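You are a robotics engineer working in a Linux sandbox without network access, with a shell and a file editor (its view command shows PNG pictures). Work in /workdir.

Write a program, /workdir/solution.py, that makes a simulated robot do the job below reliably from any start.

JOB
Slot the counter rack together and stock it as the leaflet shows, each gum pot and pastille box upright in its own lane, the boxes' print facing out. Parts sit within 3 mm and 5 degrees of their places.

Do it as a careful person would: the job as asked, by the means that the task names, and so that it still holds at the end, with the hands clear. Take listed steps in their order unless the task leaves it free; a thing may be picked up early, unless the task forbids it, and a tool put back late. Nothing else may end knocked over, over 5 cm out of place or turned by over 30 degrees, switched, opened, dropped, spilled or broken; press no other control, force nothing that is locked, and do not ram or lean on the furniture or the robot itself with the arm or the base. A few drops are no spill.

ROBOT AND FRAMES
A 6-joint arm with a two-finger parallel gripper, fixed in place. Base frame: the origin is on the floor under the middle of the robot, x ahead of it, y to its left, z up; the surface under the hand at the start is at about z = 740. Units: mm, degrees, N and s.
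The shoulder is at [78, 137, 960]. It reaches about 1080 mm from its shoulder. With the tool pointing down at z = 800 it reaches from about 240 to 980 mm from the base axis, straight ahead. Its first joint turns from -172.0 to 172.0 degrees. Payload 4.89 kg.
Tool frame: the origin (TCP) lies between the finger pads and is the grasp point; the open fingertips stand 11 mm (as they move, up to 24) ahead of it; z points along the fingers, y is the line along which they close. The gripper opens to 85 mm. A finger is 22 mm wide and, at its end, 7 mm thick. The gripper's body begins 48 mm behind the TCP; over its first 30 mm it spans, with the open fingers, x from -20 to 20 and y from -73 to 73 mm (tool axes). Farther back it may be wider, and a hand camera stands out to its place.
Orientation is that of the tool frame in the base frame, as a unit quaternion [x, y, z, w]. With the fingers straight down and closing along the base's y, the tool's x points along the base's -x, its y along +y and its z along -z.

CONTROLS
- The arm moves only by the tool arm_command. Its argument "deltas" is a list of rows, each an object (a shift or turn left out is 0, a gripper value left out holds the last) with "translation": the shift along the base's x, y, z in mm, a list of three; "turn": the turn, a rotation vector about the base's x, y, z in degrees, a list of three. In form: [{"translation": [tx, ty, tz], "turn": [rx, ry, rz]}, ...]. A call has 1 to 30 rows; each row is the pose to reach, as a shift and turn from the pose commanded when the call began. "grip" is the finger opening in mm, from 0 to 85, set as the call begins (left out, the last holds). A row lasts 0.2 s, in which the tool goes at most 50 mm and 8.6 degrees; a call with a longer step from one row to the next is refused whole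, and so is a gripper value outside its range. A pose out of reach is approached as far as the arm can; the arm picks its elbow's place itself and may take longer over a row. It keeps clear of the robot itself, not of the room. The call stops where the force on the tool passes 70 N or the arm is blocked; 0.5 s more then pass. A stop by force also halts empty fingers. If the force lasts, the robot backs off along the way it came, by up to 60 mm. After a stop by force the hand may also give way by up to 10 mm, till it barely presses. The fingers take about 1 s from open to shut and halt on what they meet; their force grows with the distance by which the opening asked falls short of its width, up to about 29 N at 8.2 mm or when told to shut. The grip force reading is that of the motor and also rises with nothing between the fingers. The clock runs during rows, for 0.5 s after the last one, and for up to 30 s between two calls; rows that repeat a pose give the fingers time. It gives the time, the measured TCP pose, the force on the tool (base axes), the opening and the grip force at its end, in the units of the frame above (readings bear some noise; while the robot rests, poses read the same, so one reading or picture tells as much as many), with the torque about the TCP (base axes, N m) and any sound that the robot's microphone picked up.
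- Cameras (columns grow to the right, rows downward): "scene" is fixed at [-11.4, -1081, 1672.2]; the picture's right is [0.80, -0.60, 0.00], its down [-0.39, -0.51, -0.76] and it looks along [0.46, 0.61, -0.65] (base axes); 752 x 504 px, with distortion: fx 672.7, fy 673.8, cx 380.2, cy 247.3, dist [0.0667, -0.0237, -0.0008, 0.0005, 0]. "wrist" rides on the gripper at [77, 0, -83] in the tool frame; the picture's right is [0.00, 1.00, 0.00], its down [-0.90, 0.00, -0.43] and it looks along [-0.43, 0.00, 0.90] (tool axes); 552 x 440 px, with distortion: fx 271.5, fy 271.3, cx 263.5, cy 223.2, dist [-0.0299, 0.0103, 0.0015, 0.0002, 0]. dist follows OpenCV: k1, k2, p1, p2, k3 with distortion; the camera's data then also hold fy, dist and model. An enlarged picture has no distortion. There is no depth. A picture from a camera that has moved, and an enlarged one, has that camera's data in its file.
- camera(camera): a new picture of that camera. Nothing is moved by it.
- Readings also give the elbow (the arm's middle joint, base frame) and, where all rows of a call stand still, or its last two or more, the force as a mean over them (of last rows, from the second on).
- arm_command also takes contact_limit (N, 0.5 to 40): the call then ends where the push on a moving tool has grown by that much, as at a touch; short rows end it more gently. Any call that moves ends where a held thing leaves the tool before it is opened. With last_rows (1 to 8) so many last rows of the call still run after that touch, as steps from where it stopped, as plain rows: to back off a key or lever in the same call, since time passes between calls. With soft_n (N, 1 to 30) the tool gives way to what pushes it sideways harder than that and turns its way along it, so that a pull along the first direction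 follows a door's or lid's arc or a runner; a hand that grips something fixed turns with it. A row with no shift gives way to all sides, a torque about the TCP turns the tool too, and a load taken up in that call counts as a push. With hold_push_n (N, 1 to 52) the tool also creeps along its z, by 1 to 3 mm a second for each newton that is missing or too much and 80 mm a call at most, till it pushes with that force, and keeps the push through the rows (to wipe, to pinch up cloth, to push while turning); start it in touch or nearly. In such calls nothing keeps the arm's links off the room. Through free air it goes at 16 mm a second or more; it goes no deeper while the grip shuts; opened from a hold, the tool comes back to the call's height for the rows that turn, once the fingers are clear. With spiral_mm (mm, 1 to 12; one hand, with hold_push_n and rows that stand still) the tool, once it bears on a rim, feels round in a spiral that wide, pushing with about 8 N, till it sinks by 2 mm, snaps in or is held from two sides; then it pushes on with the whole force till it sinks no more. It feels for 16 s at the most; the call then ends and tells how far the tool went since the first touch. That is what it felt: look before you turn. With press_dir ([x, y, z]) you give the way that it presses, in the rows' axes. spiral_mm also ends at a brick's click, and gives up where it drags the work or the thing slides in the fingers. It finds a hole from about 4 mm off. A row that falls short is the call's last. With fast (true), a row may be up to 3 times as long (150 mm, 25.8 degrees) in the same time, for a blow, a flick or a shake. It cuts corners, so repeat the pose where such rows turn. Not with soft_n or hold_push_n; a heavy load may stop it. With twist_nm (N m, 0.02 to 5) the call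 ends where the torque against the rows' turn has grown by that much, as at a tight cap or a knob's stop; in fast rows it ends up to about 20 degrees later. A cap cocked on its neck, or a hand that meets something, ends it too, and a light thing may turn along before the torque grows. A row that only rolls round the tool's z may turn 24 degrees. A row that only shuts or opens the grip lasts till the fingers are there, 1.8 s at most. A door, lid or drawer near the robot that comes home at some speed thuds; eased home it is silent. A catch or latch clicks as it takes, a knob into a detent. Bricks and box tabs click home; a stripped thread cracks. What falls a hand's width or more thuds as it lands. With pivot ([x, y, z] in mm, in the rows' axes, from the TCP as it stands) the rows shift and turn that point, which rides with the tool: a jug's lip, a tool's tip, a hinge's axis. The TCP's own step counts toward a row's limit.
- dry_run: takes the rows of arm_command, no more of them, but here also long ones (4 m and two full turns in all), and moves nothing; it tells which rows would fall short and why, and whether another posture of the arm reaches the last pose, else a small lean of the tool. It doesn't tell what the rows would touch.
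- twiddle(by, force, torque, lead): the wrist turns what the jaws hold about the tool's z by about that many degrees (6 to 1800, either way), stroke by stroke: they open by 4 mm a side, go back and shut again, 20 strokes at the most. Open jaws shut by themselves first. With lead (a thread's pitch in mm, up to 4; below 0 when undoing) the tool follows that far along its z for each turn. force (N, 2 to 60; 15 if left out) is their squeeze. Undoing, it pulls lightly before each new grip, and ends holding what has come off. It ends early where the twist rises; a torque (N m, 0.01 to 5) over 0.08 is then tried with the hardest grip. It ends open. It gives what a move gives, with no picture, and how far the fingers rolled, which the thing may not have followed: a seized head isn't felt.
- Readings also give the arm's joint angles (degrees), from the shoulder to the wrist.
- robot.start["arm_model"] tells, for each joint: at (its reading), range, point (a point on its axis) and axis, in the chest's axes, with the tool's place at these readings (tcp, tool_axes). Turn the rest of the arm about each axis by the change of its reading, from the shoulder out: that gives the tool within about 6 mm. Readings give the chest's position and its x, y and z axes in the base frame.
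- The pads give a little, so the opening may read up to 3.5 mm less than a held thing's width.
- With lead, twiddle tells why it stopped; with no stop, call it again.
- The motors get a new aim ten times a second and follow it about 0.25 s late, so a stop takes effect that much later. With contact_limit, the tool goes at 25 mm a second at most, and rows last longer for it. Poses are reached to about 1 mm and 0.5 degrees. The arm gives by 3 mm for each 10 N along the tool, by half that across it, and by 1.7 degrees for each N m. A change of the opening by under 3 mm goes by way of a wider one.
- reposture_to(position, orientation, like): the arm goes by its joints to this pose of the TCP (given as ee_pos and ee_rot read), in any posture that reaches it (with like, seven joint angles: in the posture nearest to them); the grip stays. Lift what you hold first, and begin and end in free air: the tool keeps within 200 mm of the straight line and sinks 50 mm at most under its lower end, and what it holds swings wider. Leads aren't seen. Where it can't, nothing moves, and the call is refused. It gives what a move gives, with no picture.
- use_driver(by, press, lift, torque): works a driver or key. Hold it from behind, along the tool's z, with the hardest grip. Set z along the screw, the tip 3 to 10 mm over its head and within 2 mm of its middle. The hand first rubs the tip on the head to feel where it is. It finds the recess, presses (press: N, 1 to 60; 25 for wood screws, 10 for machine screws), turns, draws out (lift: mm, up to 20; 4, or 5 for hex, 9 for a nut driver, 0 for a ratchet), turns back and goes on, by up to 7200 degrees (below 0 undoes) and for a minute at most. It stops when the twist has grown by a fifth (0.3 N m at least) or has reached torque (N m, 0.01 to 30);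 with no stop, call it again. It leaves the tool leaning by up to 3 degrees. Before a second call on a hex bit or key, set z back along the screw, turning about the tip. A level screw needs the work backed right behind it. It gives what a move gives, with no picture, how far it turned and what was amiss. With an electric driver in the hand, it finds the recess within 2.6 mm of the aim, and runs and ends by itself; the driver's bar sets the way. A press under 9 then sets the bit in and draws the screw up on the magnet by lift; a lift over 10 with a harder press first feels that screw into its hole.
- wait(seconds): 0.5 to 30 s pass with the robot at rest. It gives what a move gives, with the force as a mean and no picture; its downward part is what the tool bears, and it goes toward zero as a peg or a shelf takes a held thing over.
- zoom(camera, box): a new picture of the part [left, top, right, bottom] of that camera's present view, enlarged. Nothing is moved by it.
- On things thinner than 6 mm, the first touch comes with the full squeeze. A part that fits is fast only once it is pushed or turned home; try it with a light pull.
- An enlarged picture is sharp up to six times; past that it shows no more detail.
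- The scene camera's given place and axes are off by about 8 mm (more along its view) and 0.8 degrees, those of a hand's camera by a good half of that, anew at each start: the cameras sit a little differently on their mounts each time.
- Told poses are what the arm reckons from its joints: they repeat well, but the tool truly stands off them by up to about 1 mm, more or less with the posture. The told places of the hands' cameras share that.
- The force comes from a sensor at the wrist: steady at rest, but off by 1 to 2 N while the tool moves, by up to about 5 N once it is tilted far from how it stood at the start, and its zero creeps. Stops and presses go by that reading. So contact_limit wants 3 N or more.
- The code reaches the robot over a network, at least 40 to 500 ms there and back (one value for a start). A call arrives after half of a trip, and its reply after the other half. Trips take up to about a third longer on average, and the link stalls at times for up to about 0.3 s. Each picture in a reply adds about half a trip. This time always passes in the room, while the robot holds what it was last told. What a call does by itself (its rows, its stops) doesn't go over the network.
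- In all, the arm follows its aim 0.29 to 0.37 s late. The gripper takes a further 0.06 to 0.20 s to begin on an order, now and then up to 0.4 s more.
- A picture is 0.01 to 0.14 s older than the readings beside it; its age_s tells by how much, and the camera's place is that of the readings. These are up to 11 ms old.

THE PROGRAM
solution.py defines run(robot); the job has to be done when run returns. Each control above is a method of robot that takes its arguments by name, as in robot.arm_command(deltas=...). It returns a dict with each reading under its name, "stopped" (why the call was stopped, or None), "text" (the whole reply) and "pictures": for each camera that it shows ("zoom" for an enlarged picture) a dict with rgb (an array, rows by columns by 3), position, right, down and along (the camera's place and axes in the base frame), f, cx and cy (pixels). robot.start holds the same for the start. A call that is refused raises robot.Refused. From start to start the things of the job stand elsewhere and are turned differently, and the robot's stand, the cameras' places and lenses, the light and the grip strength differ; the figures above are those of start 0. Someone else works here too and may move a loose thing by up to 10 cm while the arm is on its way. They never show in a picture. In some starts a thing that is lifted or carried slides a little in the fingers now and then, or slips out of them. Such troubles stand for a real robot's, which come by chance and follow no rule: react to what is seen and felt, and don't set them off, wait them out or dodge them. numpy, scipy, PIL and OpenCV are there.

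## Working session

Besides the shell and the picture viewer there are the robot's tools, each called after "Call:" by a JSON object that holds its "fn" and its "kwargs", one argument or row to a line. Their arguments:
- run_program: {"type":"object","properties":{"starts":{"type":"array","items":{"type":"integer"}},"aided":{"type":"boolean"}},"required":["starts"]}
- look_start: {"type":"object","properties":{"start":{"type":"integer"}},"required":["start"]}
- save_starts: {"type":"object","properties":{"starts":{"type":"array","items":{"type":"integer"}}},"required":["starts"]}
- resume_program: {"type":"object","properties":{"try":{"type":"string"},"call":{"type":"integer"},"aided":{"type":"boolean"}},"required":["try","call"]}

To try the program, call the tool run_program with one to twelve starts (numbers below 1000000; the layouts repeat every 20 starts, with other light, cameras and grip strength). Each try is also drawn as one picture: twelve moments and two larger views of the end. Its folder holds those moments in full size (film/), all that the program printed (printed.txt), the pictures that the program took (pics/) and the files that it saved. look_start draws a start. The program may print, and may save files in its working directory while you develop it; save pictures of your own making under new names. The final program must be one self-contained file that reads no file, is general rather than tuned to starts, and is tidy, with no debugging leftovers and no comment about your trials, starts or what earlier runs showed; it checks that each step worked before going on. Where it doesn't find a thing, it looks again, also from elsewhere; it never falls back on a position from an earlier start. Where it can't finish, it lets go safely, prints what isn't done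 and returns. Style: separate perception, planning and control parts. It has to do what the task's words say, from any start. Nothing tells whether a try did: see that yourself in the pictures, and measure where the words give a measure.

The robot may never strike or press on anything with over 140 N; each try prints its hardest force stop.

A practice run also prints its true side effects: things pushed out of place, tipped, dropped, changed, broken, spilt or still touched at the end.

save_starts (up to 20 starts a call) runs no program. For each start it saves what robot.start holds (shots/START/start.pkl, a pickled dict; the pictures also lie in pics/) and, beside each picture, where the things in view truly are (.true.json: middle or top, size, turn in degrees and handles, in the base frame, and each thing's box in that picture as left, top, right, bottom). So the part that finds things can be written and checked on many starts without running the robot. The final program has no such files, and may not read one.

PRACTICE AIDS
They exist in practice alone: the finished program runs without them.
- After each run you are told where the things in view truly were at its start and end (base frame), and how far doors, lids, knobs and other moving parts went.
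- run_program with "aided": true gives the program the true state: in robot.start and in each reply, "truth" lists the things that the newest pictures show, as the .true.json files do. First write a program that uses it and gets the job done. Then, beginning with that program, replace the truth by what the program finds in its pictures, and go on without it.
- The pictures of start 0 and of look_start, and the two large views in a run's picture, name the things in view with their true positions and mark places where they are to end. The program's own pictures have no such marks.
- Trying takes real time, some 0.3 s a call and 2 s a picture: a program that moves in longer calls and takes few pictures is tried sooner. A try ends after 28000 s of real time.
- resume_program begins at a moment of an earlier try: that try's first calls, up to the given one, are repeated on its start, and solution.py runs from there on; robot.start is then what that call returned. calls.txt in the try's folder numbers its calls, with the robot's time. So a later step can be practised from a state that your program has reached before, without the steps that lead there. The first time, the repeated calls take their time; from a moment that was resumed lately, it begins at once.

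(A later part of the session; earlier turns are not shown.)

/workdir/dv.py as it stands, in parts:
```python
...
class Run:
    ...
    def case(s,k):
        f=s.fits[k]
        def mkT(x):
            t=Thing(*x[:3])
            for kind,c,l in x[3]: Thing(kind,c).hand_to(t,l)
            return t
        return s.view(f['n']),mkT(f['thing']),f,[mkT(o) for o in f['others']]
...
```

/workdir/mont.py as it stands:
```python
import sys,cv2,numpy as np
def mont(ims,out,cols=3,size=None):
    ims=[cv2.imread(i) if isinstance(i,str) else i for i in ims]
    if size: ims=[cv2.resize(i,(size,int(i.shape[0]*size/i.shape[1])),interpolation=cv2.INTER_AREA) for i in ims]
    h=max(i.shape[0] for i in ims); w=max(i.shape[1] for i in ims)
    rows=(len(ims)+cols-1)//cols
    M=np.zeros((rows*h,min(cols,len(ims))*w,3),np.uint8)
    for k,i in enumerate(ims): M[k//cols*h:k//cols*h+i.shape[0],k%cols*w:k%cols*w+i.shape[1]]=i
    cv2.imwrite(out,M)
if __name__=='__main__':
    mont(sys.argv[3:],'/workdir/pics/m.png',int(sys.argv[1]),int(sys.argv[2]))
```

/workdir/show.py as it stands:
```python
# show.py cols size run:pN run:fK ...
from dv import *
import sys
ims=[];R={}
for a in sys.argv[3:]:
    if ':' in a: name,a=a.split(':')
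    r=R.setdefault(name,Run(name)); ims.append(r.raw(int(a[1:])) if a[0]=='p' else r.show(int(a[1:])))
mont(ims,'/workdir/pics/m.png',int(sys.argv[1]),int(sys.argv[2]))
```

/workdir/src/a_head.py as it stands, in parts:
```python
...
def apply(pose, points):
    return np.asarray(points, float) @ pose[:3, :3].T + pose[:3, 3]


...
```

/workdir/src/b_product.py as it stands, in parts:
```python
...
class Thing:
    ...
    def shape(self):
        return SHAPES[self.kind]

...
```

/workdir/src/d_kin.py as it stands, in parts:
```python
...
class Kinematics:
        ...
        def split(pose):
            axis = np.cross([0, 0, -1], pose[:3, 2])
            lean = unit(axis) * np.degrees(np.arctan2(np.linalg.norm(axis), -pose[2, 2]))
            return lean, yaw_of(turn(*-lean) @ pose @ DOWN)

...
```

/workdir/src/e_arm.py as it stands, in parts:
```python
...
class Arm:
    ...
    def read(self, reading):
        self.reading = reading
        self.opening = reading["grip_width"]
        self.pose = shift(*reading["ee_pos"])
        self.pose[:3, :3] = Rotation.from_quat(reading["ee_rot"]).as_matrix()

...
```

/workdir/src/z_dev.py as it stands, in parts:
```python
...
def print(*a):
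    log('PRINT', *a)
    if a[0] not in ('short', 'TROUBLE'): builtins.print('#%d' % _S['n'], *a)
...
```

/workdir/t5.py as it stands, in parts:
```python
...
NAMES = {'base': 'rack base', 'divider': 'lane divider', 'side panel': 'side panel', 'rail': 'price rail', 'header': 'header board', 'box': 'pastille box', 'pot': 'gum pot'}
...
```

```bash
cd /workdir; cat > lg.sh <<'E'
#!/bin/bash
# lg.sh run from to
awk -v a=$2 -v b=$3 '/^#/{n=substr($1,2)+0} n>=a&&n<=b' runs/$1/log.txt | sed -E 's/ +/ /g; s/\[ /[/g; s/ \]/]/g; s/ j6 [-0-9.]+//; s/ t [0-9.]+//; s/true-est/T/; s/stopped in row/@/; s/ -?0\.( |\])/ 0\1/g; s/,//g; s/ tilt 0.0\.[0-9]//' | cut -c1-${4:-150}
E
chmod +x lg.sh; grep -h mount_corr runs/017*/log.txt | cut -c1-140; ./lg.sh 017_start4 26 36; ./lg.sh 017_start4 118 146 | grep -v "follow"
```

```text
  = mount_correction (array([-0.64,  1.43, -6.11,  0.3 , -0.08,  0.18]), array([ 688.16, -216.94,  739.42]), np.float64(1.42))
  = mount_correction (array([ 3.4 , -1.36, -3.33,  0.37, -0.07, -0.44]), array([ 548.73, -240.49,  739.49]), np.float64(1.2))
  = mount_correction (array([-1.74, -0.72,  3.36, -0.13,  0.27, -0.17]), array([ 597.55, -281.02,  739.61]), np.float64(1.66))
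  = mount_correction (array([ 3.08, -3.42,  2.36, -0.63, -0.35, -0.12]), array([ 555.13, -260.32,  739.19]), np.float64(2.47))
  = mount_correction (array([ 1.6 ,  2.98, 12.36, -0.01, -0.33,  0.62]), array([ 698.77, -147.5 ,  739.51]), np.float64(1.23))
  = mount_correction (array([-1.05,  1.25,  3.29,  0.63, -0.53,  0.42]), array([ 518.94, -132.57,  739.4 ]), np.float64(0.89))
  = mount_correction (array([ 2.97, -2.25,  5.83,  0.37, -0.21, -0.18]), array([ 452.92, -251.33,  739.47]), np.float64(1.17))
  = mount_correction (array([ 2.26,  1.65,  5.2 ,  0.03, -0.41,  0.42]), array([ 530.29, -221.18,  739.25]), np.float64(1.22))
  = mount_correction (array([ 1.89, -2.42, -1.37, -0.  ,  0.1 , -0.16]), array([ 523.71, -188.27,  739.26]), np.float64(1.58))
  = mount_correction (array([-0.29,  0.99,  3.44,  0.32, -0.19, -0.55]), array([ 550.26, -237.16,  739.12]), np.float64(2.43))
  = mount_correction (array([ 2.28,  2.2 , -2.94, -0.23,  0.06,  0.37]), array([ 620.66, -328.19,  739.06]), np.float64(1.0))
#26 zoom scene [245 223 393 353]
 fit34 look_close brown base [-0.02 -0.3 -0.15 -0.02 -0.02 0.02] e0.99 c0.99 T [-0.4 0.2 0.8] yaw 0.2
 fit35 look_close white divider [-2.19 -0.01 3.39 0.01 -0.19 -0.02] e0.88 c0.85 T [2. -0.2 -2.8] yaw 0.1
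 fit36 look_close white divider [0.07 -0.02 0 0. 0 -0.01] e0.87 c0.80 T [2. -0.1 -2.8] yaw 0.1
#27 arm 13 [517.5 -233.7 853.2] F [-0.2 0.3 -0.3] w 4.7 36.7 mean force: [-0.15 0.27 -0.31]
>> sink white divider
#28 arm 21 {'cont': 4} [517.7 -233.8 824.4] F [0.0 0.2 -0.1] w 4.7 37.2 
#29 arm 8 [518.7 -229.2 824.5] F [-1.2 -4.0 0.0] w 4.7 37.2 mean force: [-1.35 -3.68 0.1]
>> sink white divider
#30 arm 15 {'cont': 4} [519.0 -229.5 813.3] F [-0.5 0.2 1.2] w 4.7 36.8 @ 11: TOUCH
PRINT short 3.9141570954399185 [0. 0]
#31 arm 5 [518.9 -229.4 813.3] F [-0.6 -1.4 7.1] w 4.7 36.6 mean force: [-0.87 -1.63 7.0]
#32 arm 5 [519.0 -229.4 813.3] F [-1.2 -2.4 0.2] w 4.7 37.0 mean force: [-1.17 -2.42 0.28]
#33 arm 1 {'grip': 9.5} [518.7 -227.9 813.4] F [0.1 0.0 -0.1] w 9.9 0.1 mean force: [-0.17 -0.24 0.23]
#34 arm 5 [519.0 -227.8 858.2] F [0.1 0.3 0.1] w 9.9 0.0 
>> misplaced
#35 arm 21 {'grip': 85.0} [560.0 -279.7 1009.7] F [-0.4 0.5 -0.3] w 85.3 0.0 
#36 zoom wrist [160 0 404 251]
 fit37 follow brown base [0.16 0.1 0.07 0.01 0.1 0.05] e0.94 c0.97 T [-0.6 -0.2 0.6] yaw 0.2
 fit38 misplaced white divider [-0.82 -0.02 3.55 -0.09 -0.57 0.13] e0.85 c0.84 T [1.7 -0.1 -3.] yaw 0.1
PRINT NOTE misplaced white divider
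 = next_move ('white divider' 'brown base' 0.0 np.float64(4.2))
>> take white divider
#118 arm 8 [550.4 -235.0 837.0] F [-0.2 -0.3 -0.8] w 4.7 35.8 mean force: [-0.16 -0.49 -1.06]
#119 arm 17 {'cont': 4} [550.9 -235.3 834.6] F [0.1 1.1 1.0] w 4.7 35.9 @ 6: TOUCH
#120 arm 5 [550.8 -235.3 834.1] F [0.0 1.5 4.1] w 4.7 36.1 mean force: [0.06 1.4 4.08]
#121 arm 8 [549.9 -236.8 837.3] F [0.2 2.2 -0.8] w 4.7 35.7 mean force: [0.22 2.19 -0.81]
#122 arm 17 {'cont': 4} [550.3 -236.3 835.9] F [0.3 3.6 1.7] w 4.7 36.0 @ 5: TOUCH
#123 arm 5 [550.7 -235.9 834.6] F [0.4 5.1 4.4] w 4.7 36.0 mean force: [0.4 5.43 4.16]
#124 arm 8 [549.7 -236.1 838.7] F [0.3 0.6 -0.9] w 4.7 35.7 mean force: [0.29 0.83 -0.8]
#125 arm 18 {'cont': 4} [550.0 -236.2 836.0] F [-0.1 0.8 0.1] w 4.7 36.8 @ 6: TOUCH
#126 arm 5 [549.7 -236.1 835.8] F [0.6 1.1 4.1] w 4.7 36.4 mean force: [0.25 1.05 4.08]
#127 arm 8 [550.2 -233.4 838.2] F [-0.8 -4.0 -1.5] w 4.7 35.8 mean force: [-0.72 -4.37 -1.71]
>> look_close yellow rail
#128 zoom wrist [94 0 439 378]
#129 zoom scene [244 223 393 353]
 fit108 look_close brown base [-0.03 -1. -0.11 -0.02 -0.06 0.04] e0.75 c0.91 T [-0.2 0.8 0.5] yaw 0.2
 fit109 look_close yellow rail [-0.03 -0.02 -0.16 0.03 -0.14 0.01] e0.83 c0.92 T [0.4 0.7 0.8] yaw 0.3
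 fit110 look_close yellow rail [-0. -0.04 0 0. 0 0.04] e1.00 c0.98 T [0.3 0.7 0.6] yaw 0.2
#130 arm 18 {'cont': 4} [550.6 -233.9 833.1] F [-0.4 -2.7 -1.0] w 4.7 36.3 @ 8: TOUCH
#131 arm 5 [550.4 -233.8 832.5] F [-0.4 -5.6 1.4] w 4.7 36.1 mean force: [-0.91 -5.32 1.58]
#132 arm 8 [550.5 -233.9 836.7] F [-0.5 -0.1 -0.7] w 4.7 36.3 mean force: [-0.45 -0.6 -0.79]
#133 arm 16 {'cont': 4} [550.5 -234.0 832.9] F [-0.5 0.0 -0.7] w 4.7 36.2 @ 7: TOUCH
#134 arm 5 [551.0 -234.3 831.5] F [-1.0 -1.9 0.8] w 4.7 36.1 mean force: [-0.77 -1.75 0.83]
#135 arm 8 [550.1 -234.8 835.9] F [-0.5 -0.2 -0.8] w 4.7 36.6 mean force: [-0.61 -0.27 -0.89]
#136 arm 16 {'cont': 4} [550.4 -234.8 834.3] F [-0.1 1.6 0.7] w 4.7 35.9 @ 5: TOUCH
#137 arm 5 [549.9 -234.7 833.6] F [0.0 1.3 4.4] w 4.7 36.1 mean force: [0.14 1.39 4.38]
#138 arm 8 [549.1 -237.9 837.3] F [1.1 6.3 2.1] w 4.7 36.1 mean force: [1.05 6.29 2.21]
#139 arm 17 {'cont': 4} [548.9 -237.3 836.6] F [0.8 4.4 1.3] w 4.7 35.7 @ 5: TOUCH
#140 arm 5 [549.5 -236.9 835.4] F [1.8 9.1 6.0] w 4.7 35.9 mean force: [1.63 9.07 5.94]
#141 arm 8 [549.3 -238.3 839.1] F [0.2 2.0 -0.4] w 4.7 36.1 mean force: [0.32 2.12 -0.53]
#142 arm 18 {'cont': 4} [549.4 -237.8 836.6] F [0.7 1.8 0.8] w 4.7 35.6 @ 5: TOUCH
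#143 arm 5 [549.7 -237.8 836.2] F [0.5 4.2 4.8] w 4.7 35.9 mean force: [0.33 4.61 4.95]
#144 arm 8 [549.5 -237.5 839.3] F [-0.1 2.6 -0.5] w 4.7 35.8 mean force: [0.23 2.51 -0.59]
PRINT TROUBLE sink the yellow rail did not go in
>> put_back yellow rail
>> put yellow rail
#145 arm 14 [824.4 -313.3 938.8] F [-0.2 0.5 0.4] w 4.7 36.4 
#146 zoom wrist [0 0 552 440]
 search113 wood rail stand [846. -345. 739.] e0.79 c0.79 T [-0.7 -0.5 1.] yaw -0.3
>> find wood rail stand
```

```bash
cd /workdir && ./lg.sh 017_start4 110 118; ./lg.sh 017_start4 218 236 | grep -v "follow\|zoom"; ./lg.sh 017_start4 146 156 | cut -c1-120 | head -30
```

```text
#110 arm 15 [550.9 -234.3 940.2] F [0.3 0.8 -0.5] w 4.7 36.2 
#111 zoom wrist [0 0 552 440]
 fit95 follow brown base [-0.2 -0.31 -0.02 0.1 -0.04 0.07] e0.79 c0.80 T [-0.4 0.2 -0.3] yaw 0.2
 fit96 follow brown base [-0.2 -0.31 -0.02 0.1 -0.04 0.07] e0.79 c0.80 T [-0.4 0.2 -0.3] yaw 0.2
 fit97 follow blue pot [0.31 -0.67 0 0. 0 -0.08] e0.61 c0.85 T [0.4 0.8 -0.3] yaw 33.4
 search98 blue pot [682. -572. 740.] e0.61 c0.85 T [0.5 0.7 -0.4] yaw 33.1
 fit99 follow pink pot [0.18 -0.11 0 0. 0 0.34] e0.70 c0.82 T [0.8 0.6 -0.3] yaw 42.6
 search100 pink pot [610. -395. 740.] e0.71 c0.82 T [1. 0.3 -0.6] yaw 42.6
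 = refresh False
>> insert yellow rail
#112 arm 4 [551.1 -234.3 885.7] F [-0.2 0.7 0.0] w 4.7 35.9 
>> look_close yellow rail
#113 zoom wrist [94 0 439 378]
 fit101 follow brown base [0.04 0.34 -0.05 0.09 -0.09 0.07] e0.76 c0.90 T [-0.4 -0.2 -0.2] yaw 0.1
 fit102 follow brown base [0.04 0.34 -0.05 0.09 -0.09 0.07] e0.76 c0.90 T [-0.4 -0.2 -0.2] yaw 0.1
#114 zoom scene [239 223 393 353]
 fit103 look_close brown base [0.19 -0.84 -0.13 0.01 -0.01 -0.01] e0.83 c0.92 T [-0.6 0.7 -0.1] yaw 0.1
 fit104 look_close yellow rail [0.03 -0.11 -0.06 0.02 -0.11 0.08] e0.80 c0.91 T [0.1 -0.1 1.4] yaw 0.3
 fit105 look_close yellow rail [0. -0.07 0 0. 0 0.04] e1.00 c0.97 T [0.1 -0.1 1.3] yaw 0.3
#115 arm 12 [551.1 -234.2 863.7] F [0.2 0.3 -0.5] w 4.7 36.5 mean force: [0.14 0.55 -0.31]
>> sink yellow rail
#116 arm 30 {'cont': 4} [551.0 -235.0 834.4] F [-0.2 0.1 0.6] w 4.7 36.2 @ 22: TOUCH
#117 arm 5 [551.4 -234.9 834.0] F [-1.3 -1.4 3.9] w 4.7 36.4 mean force: [-1.42 -1.31 3.72]
#118 arm 8 [550.4 -235.0 837.0] F [-0.2 -0.3 -0.8] w 4.7 35.8 mean force: [-0.16 -0.49 -1.06]
#218 arm 5 [550.1 -235.2 834.1] F [0.1 4.5 4.2] w 4.7 35.9 mean force: [0.09 4.52 4.21]
#219 arm 8 [549.4 -234.4 837.3] F [-0.2 -0.5 -0.9] w 4.7 36.1 mean force: [-0.22 -0.7 -0.92]
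#220 arm 17 {'cont': 4} [550.1 -234.4 833.5] F [-0.4 1.1 0.4] w 4.7 36.2 @ 7: TOUCH
#221 arm 5 [550.0 -234.4 833.0] F [-0.4 1.7 4.8] w 4.7 36.0 mean force: [0.11 1.49 4.42]
#222 arm 8 [550.4 -232.3 835.9] F [-1.5 -4.4 -1.4] w 4.7 36.1 mean force: [-1.54 -4.38 -1.37]
>> look_close yellow rail
 fit173 look_close brown base [0.08 -1.01 -0.06 -0.02 -0.07 0.05] e0.71 c0.89 T [-0.2 0.9 0.1] yaw 0.2
 fit174 look_close yellow rail [-0.04 -0.01 -0.06 0.03 0.46 -0.01] e0.85 c0.93 T [0.3 0.7 0.6] yaw 0.3 tilt 1/0.6
 fit175 look_close yellow rail [-0. -0.03 0 -0. 0 0.03] e1.00 c0.98 T [0.2 0.7 0.6] yaw 0.2 tilt 1/0.3
#225 arm 16 {'cont': 4} [550.1 -232.7 829.8] F [-0.3 -2.7 -0.3] w 4.7 35.9 @ 8: TOUCH
#226 arm 5 [550.5 -232.8 829.4] F [-1.7 -4.7 4.1] w 4.7 36.0 mean force: [-1.64 -4.32 4.13]
#227 arm 8 [549.9 -232.6 832.3] F [-0.6 -1.3 -1.1] w 4.7 36.4 mean force: [-0.67 -1.32 -1.25]
#228 arm 14 {'cont': 4} [550.0 -233.2 829.4] F [-1.0 -2.4 0.0] w 4.7 36.6 @ 6: TOUCH
#229 arm 5 [549.6 -233.2 829.0] F [0.1 -3.2 3.5] w 4.7 36.0 mean force: [0.08 -3.1 3.58]
#230 arm 8 [549.6 -233.3 832.7] F [-0.6 -0.1 -0.6] w 4.7 36.4 mean force: [-0.65 0.04 -0.84]
#231 arm 13 {'cont': 4} [550.3 -233.3 824.0] F [-0.7 1.0 0.7] w 4.7 35.6 @ 9: TOUCH
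PRINT short 3.9909391005923 [-0.96 1.29]
#232 arm 5 [550.6 -233.5 823.4] F [-0.7 2.4 6.1] w 4.7 36.1 mean force: [-0.78 2.22 6.05]
#233 arm 5 [550.1 -233.5 823.9] F [-0.2 0.8 0.7] w 4.7 35.9 mean force: [-0.07 0.69 1.1]
#234 arm 1 {'grip': 9.5} [550.1 -233.5 823.9] F [-0.5 0.7 0.2] w 9.9 0.1 mean force: [-0.43 0.79 0.38]
#235 arm 5 [549.9 -233.5 868.5] F [-0.5 0.9 -0.3] w 9.9 0.2 
>> misplaced
#236 arm 11 {'grip': 85.0} [559.6 -277.9 1010.5] F [-0.5 1.1 -0.3] w 85.3 0.1 
#146 zoom wrist [0 0 552 440]
 fit111 follow wood rail stand [-0.25 -0.14 -0.2 -0.1 -0.05 -0.02] e0.78 c0.59 T [0.5 0.4 0.6] yaw -0.3
 fit112 follow wood rail stand [-0.25 -0.14 -0.2 -0.11 -0.05 -0.02] e0.78 c0.59 T [0.5 0.4 0.6] yaw -0.3
 search113 wood rail stand [846. -345. 739.] e0.79 c0.79 T [-0.7 -0.5 1.] yaw -0.3
 fit114 follow orange box [-0.28 -0.11 0 0. 0 0.06] e0.96 c0.90 T [0.6 1.4 0] yaw -0.2
>> find wood rail stand
#147 arm 13 [829.6 -332.5 1029.8] F [-0.3 1.2 0.1] w 4.7 35.7 
#148 zoom wrist [0 0 552 440]
#149 zoom scene [0 0 752 504]
 search116 wood rail stand [846. -343. 739.] e0.92 c0.83 T [-0. -0.7 0.5] yaw -0.3
#150 arm 1 [829.6 -332.4 1029.9] F [0.0 0.9 -0.4] w 4.7 36.1 
#151 zoom wrist [0 0 552 440]
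 search117 wood rail stand [846. -345. 739.] e0.82 c0.55 T [0.6 0.6 1.1] yaw -0.3
 = refresh NOTE moved
#152 arm 12 [824.1 -314.1 947.6] F [0.1 0.7 0.4] w 4.7 36.0 
#153 zoom wrist [0 0 552 440]
 fit118 follow wood rail stand [0.47 0.08 -0.21 -0.12 -0.05 -0.01] e0.76 c0.61 T [0.3 0.5 0.2] yaw -0.3
 fit119 follow wood rail stand [0.47 0.08 -0.21 -0.12 -0.05 -0.01] e0.76 c0.61 T [0.3 0.5 0.2] yaw -0.3
 search120 wood rail stand [846. -345. 739.] e0.78 c0.78 T [-0.5 -0.7 0.7] yaw -0.3
 fit121 follow orange box [0.25 0.34 0 0. 0 -0.06] e0.98 c0.89 T [0.2 1.3 0] yaw -0.1
 fit122 follow green pot [1.78 -1.15 0 0. 0 0.46] e0.44 c0.70 T [-0.9 0.3 -0.3] yaw 4.5
 search123 green pot [892. -530. 740.] e0.42 c0.68 T [-0.5 0.4 -0.2] yaw 4.4
>> find wood rail stand
#154 arm 13 [829.4 -333.5 1029.8] F [-0.4 1.0 -0.7] w 4.7 35.8 
#155 zoom wrist [0 0 552 440]
 search124 wood rail stand [846. -345. 739.] e0.81 c0.56 T [0.4 0.6 0.9] yaw -0.3
>> find green pot
#156 arm 5 [819.6 -459.0 1030.1] F [-0.2 1.0 -0.2] w 4.7 36.5 
```

```bash
cd /workdir && ./lg.sh 017_start4 237 237; ./lg.sh 017_start4 250 270 | grep -v "follow\|zoom"; python3 show.py 4 480 017_start4:p113 p128 p129 p237
```

```text
#237 zoom wrist [160 0 414 252]
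 fit176 follow brown base [0.41 0.12 -0.51 0.18 0 0.19] e0.63 c0.91 T [-0.6 -0.4 -0.4] yaw 0.0
 fit177 follow brown base [0.41 0.12 -0.51 0.18 0 0.19] e0.63 c0.91 T [-0.6 -0.4 -0.4] yaw 0.0
 fit178 misplaced yellow rail [-1.51 0.6 2.71 -0.09 -0.44 -0.16] e1.00 c0.99 T [2.6 0.7 2.3] yaw 0.2 tilt 1/0.5
PRINT NOTE misplaced yellow rail
 = next_move ('yellow rail' 'wood rail stand' 6.0 np.float64(12.7))
>> take yellow rail
#250 arm 12 {'grip': 17.5} [824.5 -313.2 975.7] F [-0.6 1.0 0.1] w 17.9 0.1 
 search186 wood rail stand [846. -345. 739.] e0.77 c0.65 T [0.7 1. 1.2] yaw -0.3
 = refresh False
 fit191 take yellow rail [-0.24 0.03 0.01 -0.06 0 0.02] e1.00 c1.00 T [0.3 0 1.1] yaw -0.3
#253 arm 6 [824.6 -313.5 818.5] F [0.2 1.2 0.4] w 17.9 0.0 
#254 arm 9 {'cont': 5} [824.0 -313.5 784.2] F [-0.3 1.3 0.8] w 17.9 0.0 
#255 arm 1 {'grip': 0.0} [824.0 -313.5 784.3] F [-0.3 1.0 0.6] w 4.7 35.7 mean force: [-0.21 1.02 0.75]
#256 arm 5 {'cont': 12} [825.0 -313.7 797.5] F [-0.4 1.3 -0.5] w 4.7 35.5 
>> put yellow rail
#257 arm 16 [540.0 -287.6 981.8] F [0.2 1.0 0.0] w 4.7 35.9 
 search195 blue pot [682. -572. 740.] e0.75 c0.87 T [0.2 1. 0] yaw 31.5
 search197 pink pot [610. -396. 740.] e0.64 c0.85 T [1. 0.9 -0.3] yaw 40.5
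 = refresh False
>> insert yellow rail
#259 arm 5 [540.3 -287.7 860.8] F [-0.8 0.6 0.2] w 4.7 36.0 
>> look_close yellow rail
 fit200 look_close brown base [-0.15 -0.38 -0.08 0 -0.04 0.04] e0.59 c0.84 T [-0.3 -0.5 -0.4] yaw 0.2
 fit201 look_close yellow rail [-0.01 -0.1 -0.65 0.04 -0.02 0.04] e0.82 c0.92 T [0.6 0.5 1.7] yaw -0.1
 fit202 look_close yellow rail [0. -0.09 0 0. 0 0.03] e1.00 c0.97 T [0.6 0.5 1.1] yaw -0.1
#262 arm 12 [540.3 -287.7 839.3] F [-0.8 1.3 0.1] w 4.7 36.0 mean force: [-0.94 1.07 0.15]
>> sink yellow rail
#263 arm 30 {'cont': 4} [540.7 -287.2 794.2] F [-0.4 0.7 1.4] w 4.7 35.9 
#264 arm 3 {'cont': 4} [540.5 -287.1 794.2] F [-0.5 0.9 0.0] w 4.7 36.5 @ 3: TOUCH
PRINT short -0.8653500866906825 [0. 0]
#265 arm 5 [540.8 -287.3 794.2] F [-1.5 2.1 10.0] w 4.7 36.1 mean force: [-1.17 1.77 7.81]
#266 arm 5 [540.8 -287.3 794.2] F [-1.2 1.3 0.5] w 4.7 35.6 mean force: [-0.63 1.0 0.99]
#267 arm 1 {'grip': 9.5} [540.8 -287.3 794.2] F [-0.3 0.9 0.0] w 9.9 0.1 mean force: [-0.43 0.85 0.09]
#268 arm 5 [540.5 -287.2 839.1] F [-0.8 1.1 -0.1] w 9.9 0.1 
>> misplaced
#269 arm 12 {'grip': 85.0} [559.7 -277.7 1009.9] F [-0.4 0.9 0.4] w 85.3 0.1 
 fit205 misplaced yellow rail [-1.96 0.68 -2.93 0.27 -0.45 -0.18] e0.91 c0.80 T [1.8 -0.2 3.1] yaw 0.4
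PRINT NOTE misplaced yellow rail
 = next_move ('teal header' 'brown base' 0.0 np.float64(0.6))
>> take teal header
```

View /workdir/pics/m.png

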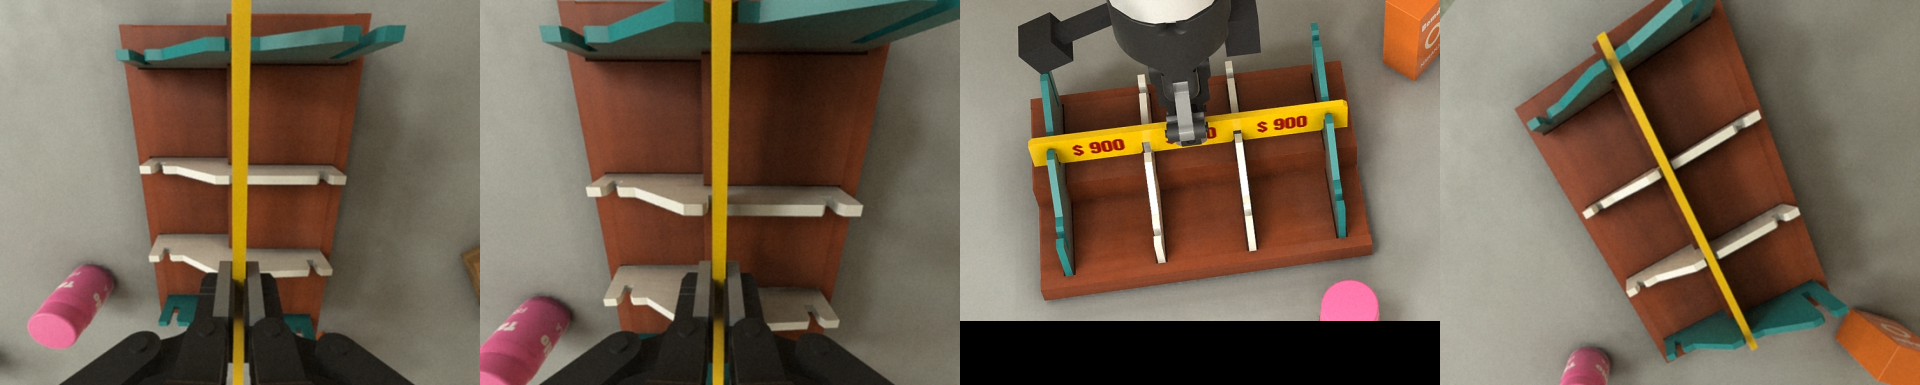

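```bash
cd /workdir && ./lg.sh 017_start13 192 192; ./lg.sh 017_start11 266 280 | grep -v "search\|follow [bwo]"; ./lg.sh 017_start11 331 337| grep -v "search\|follow [bwo]"; ./lg.sh 017_start16 264 272| grep -v "follow [bwo]"
```

```text
#192 zoom wrist [0 0 552 440]
 fit165 follow brown base [-0.79 0.78 -0.01 0.01 -0.04 -0.07] e0.37 c0.64 T [0.1 0 -0.1] yaw -0.5
 fit166 follow brown base [-0.88 0.8 -0.01 0.01 -0.03 -0.11] e0.38 c0.64 T [0.2 0 -0.1] yaw -0.4
 fit168 follow purple box [-0.43 0.12 0 0. 0 -0.24] e0.51 c0.65 T [-0.1 -1.1 0] yaw -0.9
 search169 purple box [760. -170. 740.] e0.51 c0.67 T [0.1 1.1 0] yaw -0.9
 fit170 follow orange box [-0.22 0.12 0 -0. 0 0.28] e0.99 c0.85 T [0.1 1.4 0] yaw -0.1
 fit171 follow blue pot [0.3 1.02 0 -0. 0 -0.01] e0.59 c0.82 T [-0.7 -1.2 -0.3] yaw 8.6
 search172 blue pot [771. -348. 740.] e0.60 c0.82 T [-0.7 -0.9 0.1] yaw 7.1
>> find brown base
#266 arm 5 {'cont': 12} [786.5 -612.2 828.2] F [0.9 0.2 -0.9] w 36.4 3.3 
>> put green pot
#267 arm 19 [686.0 -186.2 1010.8] F [0.8 -0.4 -0.9] w 36.4 4.0 
#268 zoom wrist [0 0 552 440]
 = refresh False
>> insert green pot
#269 arm 5 [685.5 -186.1 910.2] F [1.2 0.0 -1.0] w 36.4 4.0 
>> look_close green pot
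#270 zoom wrist [103 5 425 366]
#271 arm 12 [686.1 -186.2 888.7] F [0.6 -0.1 -0.8] w 36.4 4.1 mean force: [0.71 -0.12 -0.64]
>> sink green pot
#272 arm 30 {'cont': 4} [686.5 -186.6 873.4] F [0.9 0.2 -1.1] w 36.4 4.6 @ 14: TOUCH
#273 arm 5 [686.0 -186.7 873.2] F [1.3 -0.5 2.7] w 36.4 4.0 mean force: [1.02 -0.46 2.89]
#274 arm 8 [686.2 -186.9 877.0] F [0.9 0.1 -1.3] w 36.4 4.0 mean force: [0.93 0.03 -1.39]
>> look_close green pot
#275 zoom wrist [103 5 425 366]
#276 arm 30 {'cont': 4} [686.2 -186.5 872.6] F [1.4 -0.1 -1.2] w 36.7 4.1 @ 7: TOUCH
#277 arm 5 [686.4 -186.6 871.8] F [1.0 -0.7 1.8] w 36.7 4.1 mean force: [1.04 -0.78 1.65]
#278 arm 8 [687.4 -185.7 876.2] F [1.0 -0.2 -1.2] w 36.7 4.4 mean force: [1.03 -0.02 -1.35]
#279 arm 30 {'cont': 4} [687.5 -186.2 871.6] F [1.1 0.1 -0.5] w 36.7 4.1 @ 7: TOUCH
#280 arm 5 [688.0 -185.7 871.5] F [0.5 -0.8 3.5] w 36.7 4.5 mean force: [0.64 -0.93 3.52]
#331 zoom wrist [0 0 552 440]
 fit244 follow pink pot [-0.57 -1.74 0 0. 0 -0.19] e0.80 c0.91 T [-0.7 -0.4 -0.2] yaw 12.6
 = refresh False
#332 zoom wrist [197 84 327 214]
 fit245 follow pink pot [0.96 -0.41 0 -0. 0 0.31] e0.89 c0.94 T [-1.6 -1. -0.2] yaw 12.3
#333 arm 5 [662.4 -695.6 849.7] F [0.6 -0.3 -0.4] w 50.8 0.1 
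#334 arm 10 {'cont': 5} [662.5 -695.5 824.4] F [0.4 0.2 -0.2] w 50.8 0.1 @ 10: TOUCH
#335 arm 1 [662.7 -695.0 858.8] F [0.6 0.6 -0.8] w 50.8 0.0 
PRINT TROUBLE take the fingers met something at the pink pot
 = next_move ('pink pot' 'brown base' 2.0 np.float64(3.8))
>> take pink pot
#336 arm 5 {'grip': 50.1} [662.7 -695.7 967.8] F [0.7 0.6 -1.0] w 50.8 0.1 
#337 zoom wrist [0 0 552 440]
 fit246 follow pink pot [7. 7.85 0 -0. 0 -0.4] e0.06 c0.03 T [15.5 41.1 -0.2] yaw 12.7
>> find pink pot
#264 arm 5 [700.7 -220.5 849.6] F [0.5 -0.2 0.0] w 50.5 0.1 
#265 arm 9 {'cont': 5} [701.6 -221.0 815.4] F [0.3 0.2 0.2] w 50.5 0.1 
#266 arm 1 {'grip': 34.4} [701.6 -221.0 815.4] F [0.7 0.3 0.0] w 34.4 0.1 mean force: [0.44 0.12 0.23]
#267 arm 1 {'grip': 50.1} [701.6 -221.0 815.4] F [0.2 0.4 0.3] w 50.5 0.0 mean force: [0.46 0.09 0.28]
#268 arm 5 [701.3 -220.6 860.3] F [0.6 -0.1 -0.7] w 50.5 0.0 
PRINT TROUBLE take the fingers did not close on the green pot
 = next_move ('green pot' 'brown base' 0.0 np.float64(0.5))
>> take green pot
#269 arm 5 {'grip': 50.1} [701.6 -220.7 968.5] F [0.7 0.3 -0.3] w 50.5 0.1 
#270 zoom wrist [0 0 552 440]
 fit224 follow green pot [-0. 0 0. 0 0. 0] e0.00 c0.00 T [55.4 59.3 -0.3] yaw 35.8
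 search225 green pot [778. -194. 740.] e0.71 c0.91 T [0.2 -0.3 0] yaw 7.7
>> find green pot
#271 arm 5 [718.3 -230.7 1030.1] F [0.3 -0.1 -0.5] w 50.5 0.1 
#272 zoom wrist [0 0 552 440]
 search226 green pot [778. -194. 740.] e0.74 c0.90 T [-0. -0.4 -0.1] yaw 8.0
 = refresh NOTE moved
PRINT TROUBLE take things were moved
 = next_move ('green pot' 'brown base' 0.0 np.float64(0.5))
>> take green pot
```

```bash
cd /workdir && ./lg.sh 017_start11 261 265 | grep -v "search\|follow [bwo]"; python3 -c "
from dv import *
R=Run('017_start11')
for n in (262,268,270): print([(t['centre'],t['tilt']) for t in R.pics[n]['truth'] if t['name']=='gum pot'])"; python3 show.py 4 480 017_start11:p262 p270 017_start13:f165 017_start4:f38
```

```text
#261 zoom wrist [0 0 552 440]
 fit214 follow green pot [0.19 0.43 0 0. 0 -0.53] e0.80 c0.81 T [-1.2 -0.7 -0.3] yaw 37.0
 fit215 follow pink pot [0.44 0.53 0 -0. 0 -0.55] e0.76 c0.85 T [-0.9 0.1 -0.2] yaw -42.0
 = refresh False
#262 zoom wrist [194 63 324 193]
 fit216 follow green pot [0.69 -0.33 0 -0. 0 0.15] e0.88 c0.86 T [-1.9 -1.1 -0.3] yaw 36.8
#263 arm 5 [786.8 -612.5 849.7] F [0.8 0.5 -0.5] w 50.4 0.1 
#264 arm 10 {'cont': 5} [786.7 -612.3 814.3] F [0.9 0.0 -0.9] w 50.4 0.1 
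#265 arm 1 {'grip': 34.4} [786.7 -612.3 814.5] F [1.0 0.1 -0.8] w 38.9 9.8 mean force: [0.96 0.06 -0.79]
[([662.0, -697.0, 775.0], 0), ([786.0, -613.0, 775.0], 0), ([623.0, -191.0, 793.0], 0)]
[([662.0, -697.0, 775.0], 0), ([684.0, -182.0, 958.0], 0), ([623.0, -191.0, 793.0], 0)]
[([662.0, -697.0, 775.0], 0), ([683.0, -182.0, 857.0], 0), ([623.0, -191.0, 793.0], 0)]
```

View /workdir/pics/m.png

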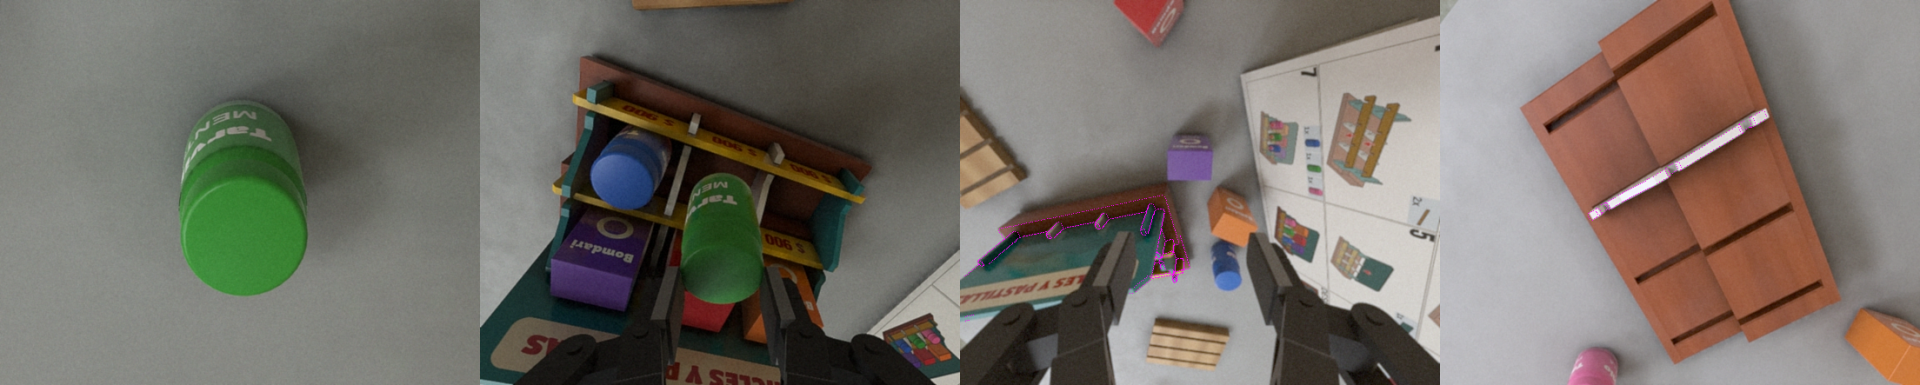

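```bash
cd /workdir && cat > t7.py <<'E'
exec(open('t5.py').read().split('def one')[0])
for d in sorted(glob.glob('runs/'+sys.argv[1]+'*')):
    R=Run(d[5:]); seen=set(); out=[]
    for k,f in enumerate(R.fits):
        if 'spread' in f and f['spread'][2]==8:
            w,t,f,_=R.case(k); tr=[x for x in R.pics[f['ns'][-1]]['truth']+w.truth if x['name']==NAMES[t.kind]]
            c=apply(f['pose'],t.shape.middle); tr=min(tr,key=lambda x:np.linalg.norm(c-x['centre']))
            true=f['pose'][:3,:3].T@(tr['centre']-c); est=f['pose'][:3,:3].T@(apply(f['result'],t.shape.middle)-c)
            if max(np.abs(true).max(),np.abs(est).max())>2.2: out.append(f"#{f['n']} {t.kind[:4]} true{true.round(1)}t{tr['tilt']} est{est.round(1)}{len(f['ns'])}")
    if out: print(d[5:],' | '.join(out).replace('  ',' '))
E
python3 t7.py 01[67]
```

```text
016_start2 #121 rail true[-1.2 -0.6 -4.4]t0 est[ 0.1 -0. -3.7]2
017_start11 #49 divi true[ 1.5 -0.3 -0.4]t0 est[2.3 0.3 0.2]2 | #115 rail true[ 0.4 -0.1 -12. ]t0 est[ 0.1 -0. -12.6]2
017_start12 #29 divi true[-0.9 -0.2 -6. ]t2 est[-0.5 -0.4 -6.5]2 | #160 head true[-0.2 0.4 -6. ]t0 est[-0.  0.3 -6. ]2 | #177 rail true[ 0.1 -0.5 -2.5]t0 est[ 0. -0.5 -5.3]2
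017_start13 #73 side true[-0.4 1. -1.1]t0 est[-2.6 0.2 3.6]2
017_start14 #71 side true[ 0.2 -0.  1.2]t0 est[-1.3 0.1 2.3]2
017_start17 #27 divi true[ 0.4 0.3 -0.5]t0 est[-0.1 0. -2.3]2
017_start4 #25 divi true[-0.1 -0.2 0.6]t0 est[-2.1 -0.  3.4]2 | #47 divi true[ 1.  0.1 -5.5]t3 est[ 3.3  0.3 -10.3]2 | #91 side true[-0.4 0.8 -0.6]t0 est[ 1.8 0.1 -4.3]2 | #190 rail true[ 0.7 0. -2.9]t0 est[ 0.  0. -3.9]2 | #281 head true[ 0.1 -0.4 0.8]t1 est[ 0.3 -0.4 -2.3]2
017_start9 #35 divi true[-0.5 0.5 -3.4]t1 est[-0.4 0. -4. ]2 | #54 divi true[-1.  0.8 -5.1]t2 est[-0.9 -0. -5.8]2 | #188 head true[-0.1 0.4 -7.9]t0 est[ 0.3 -0.6 -9.4]2
```

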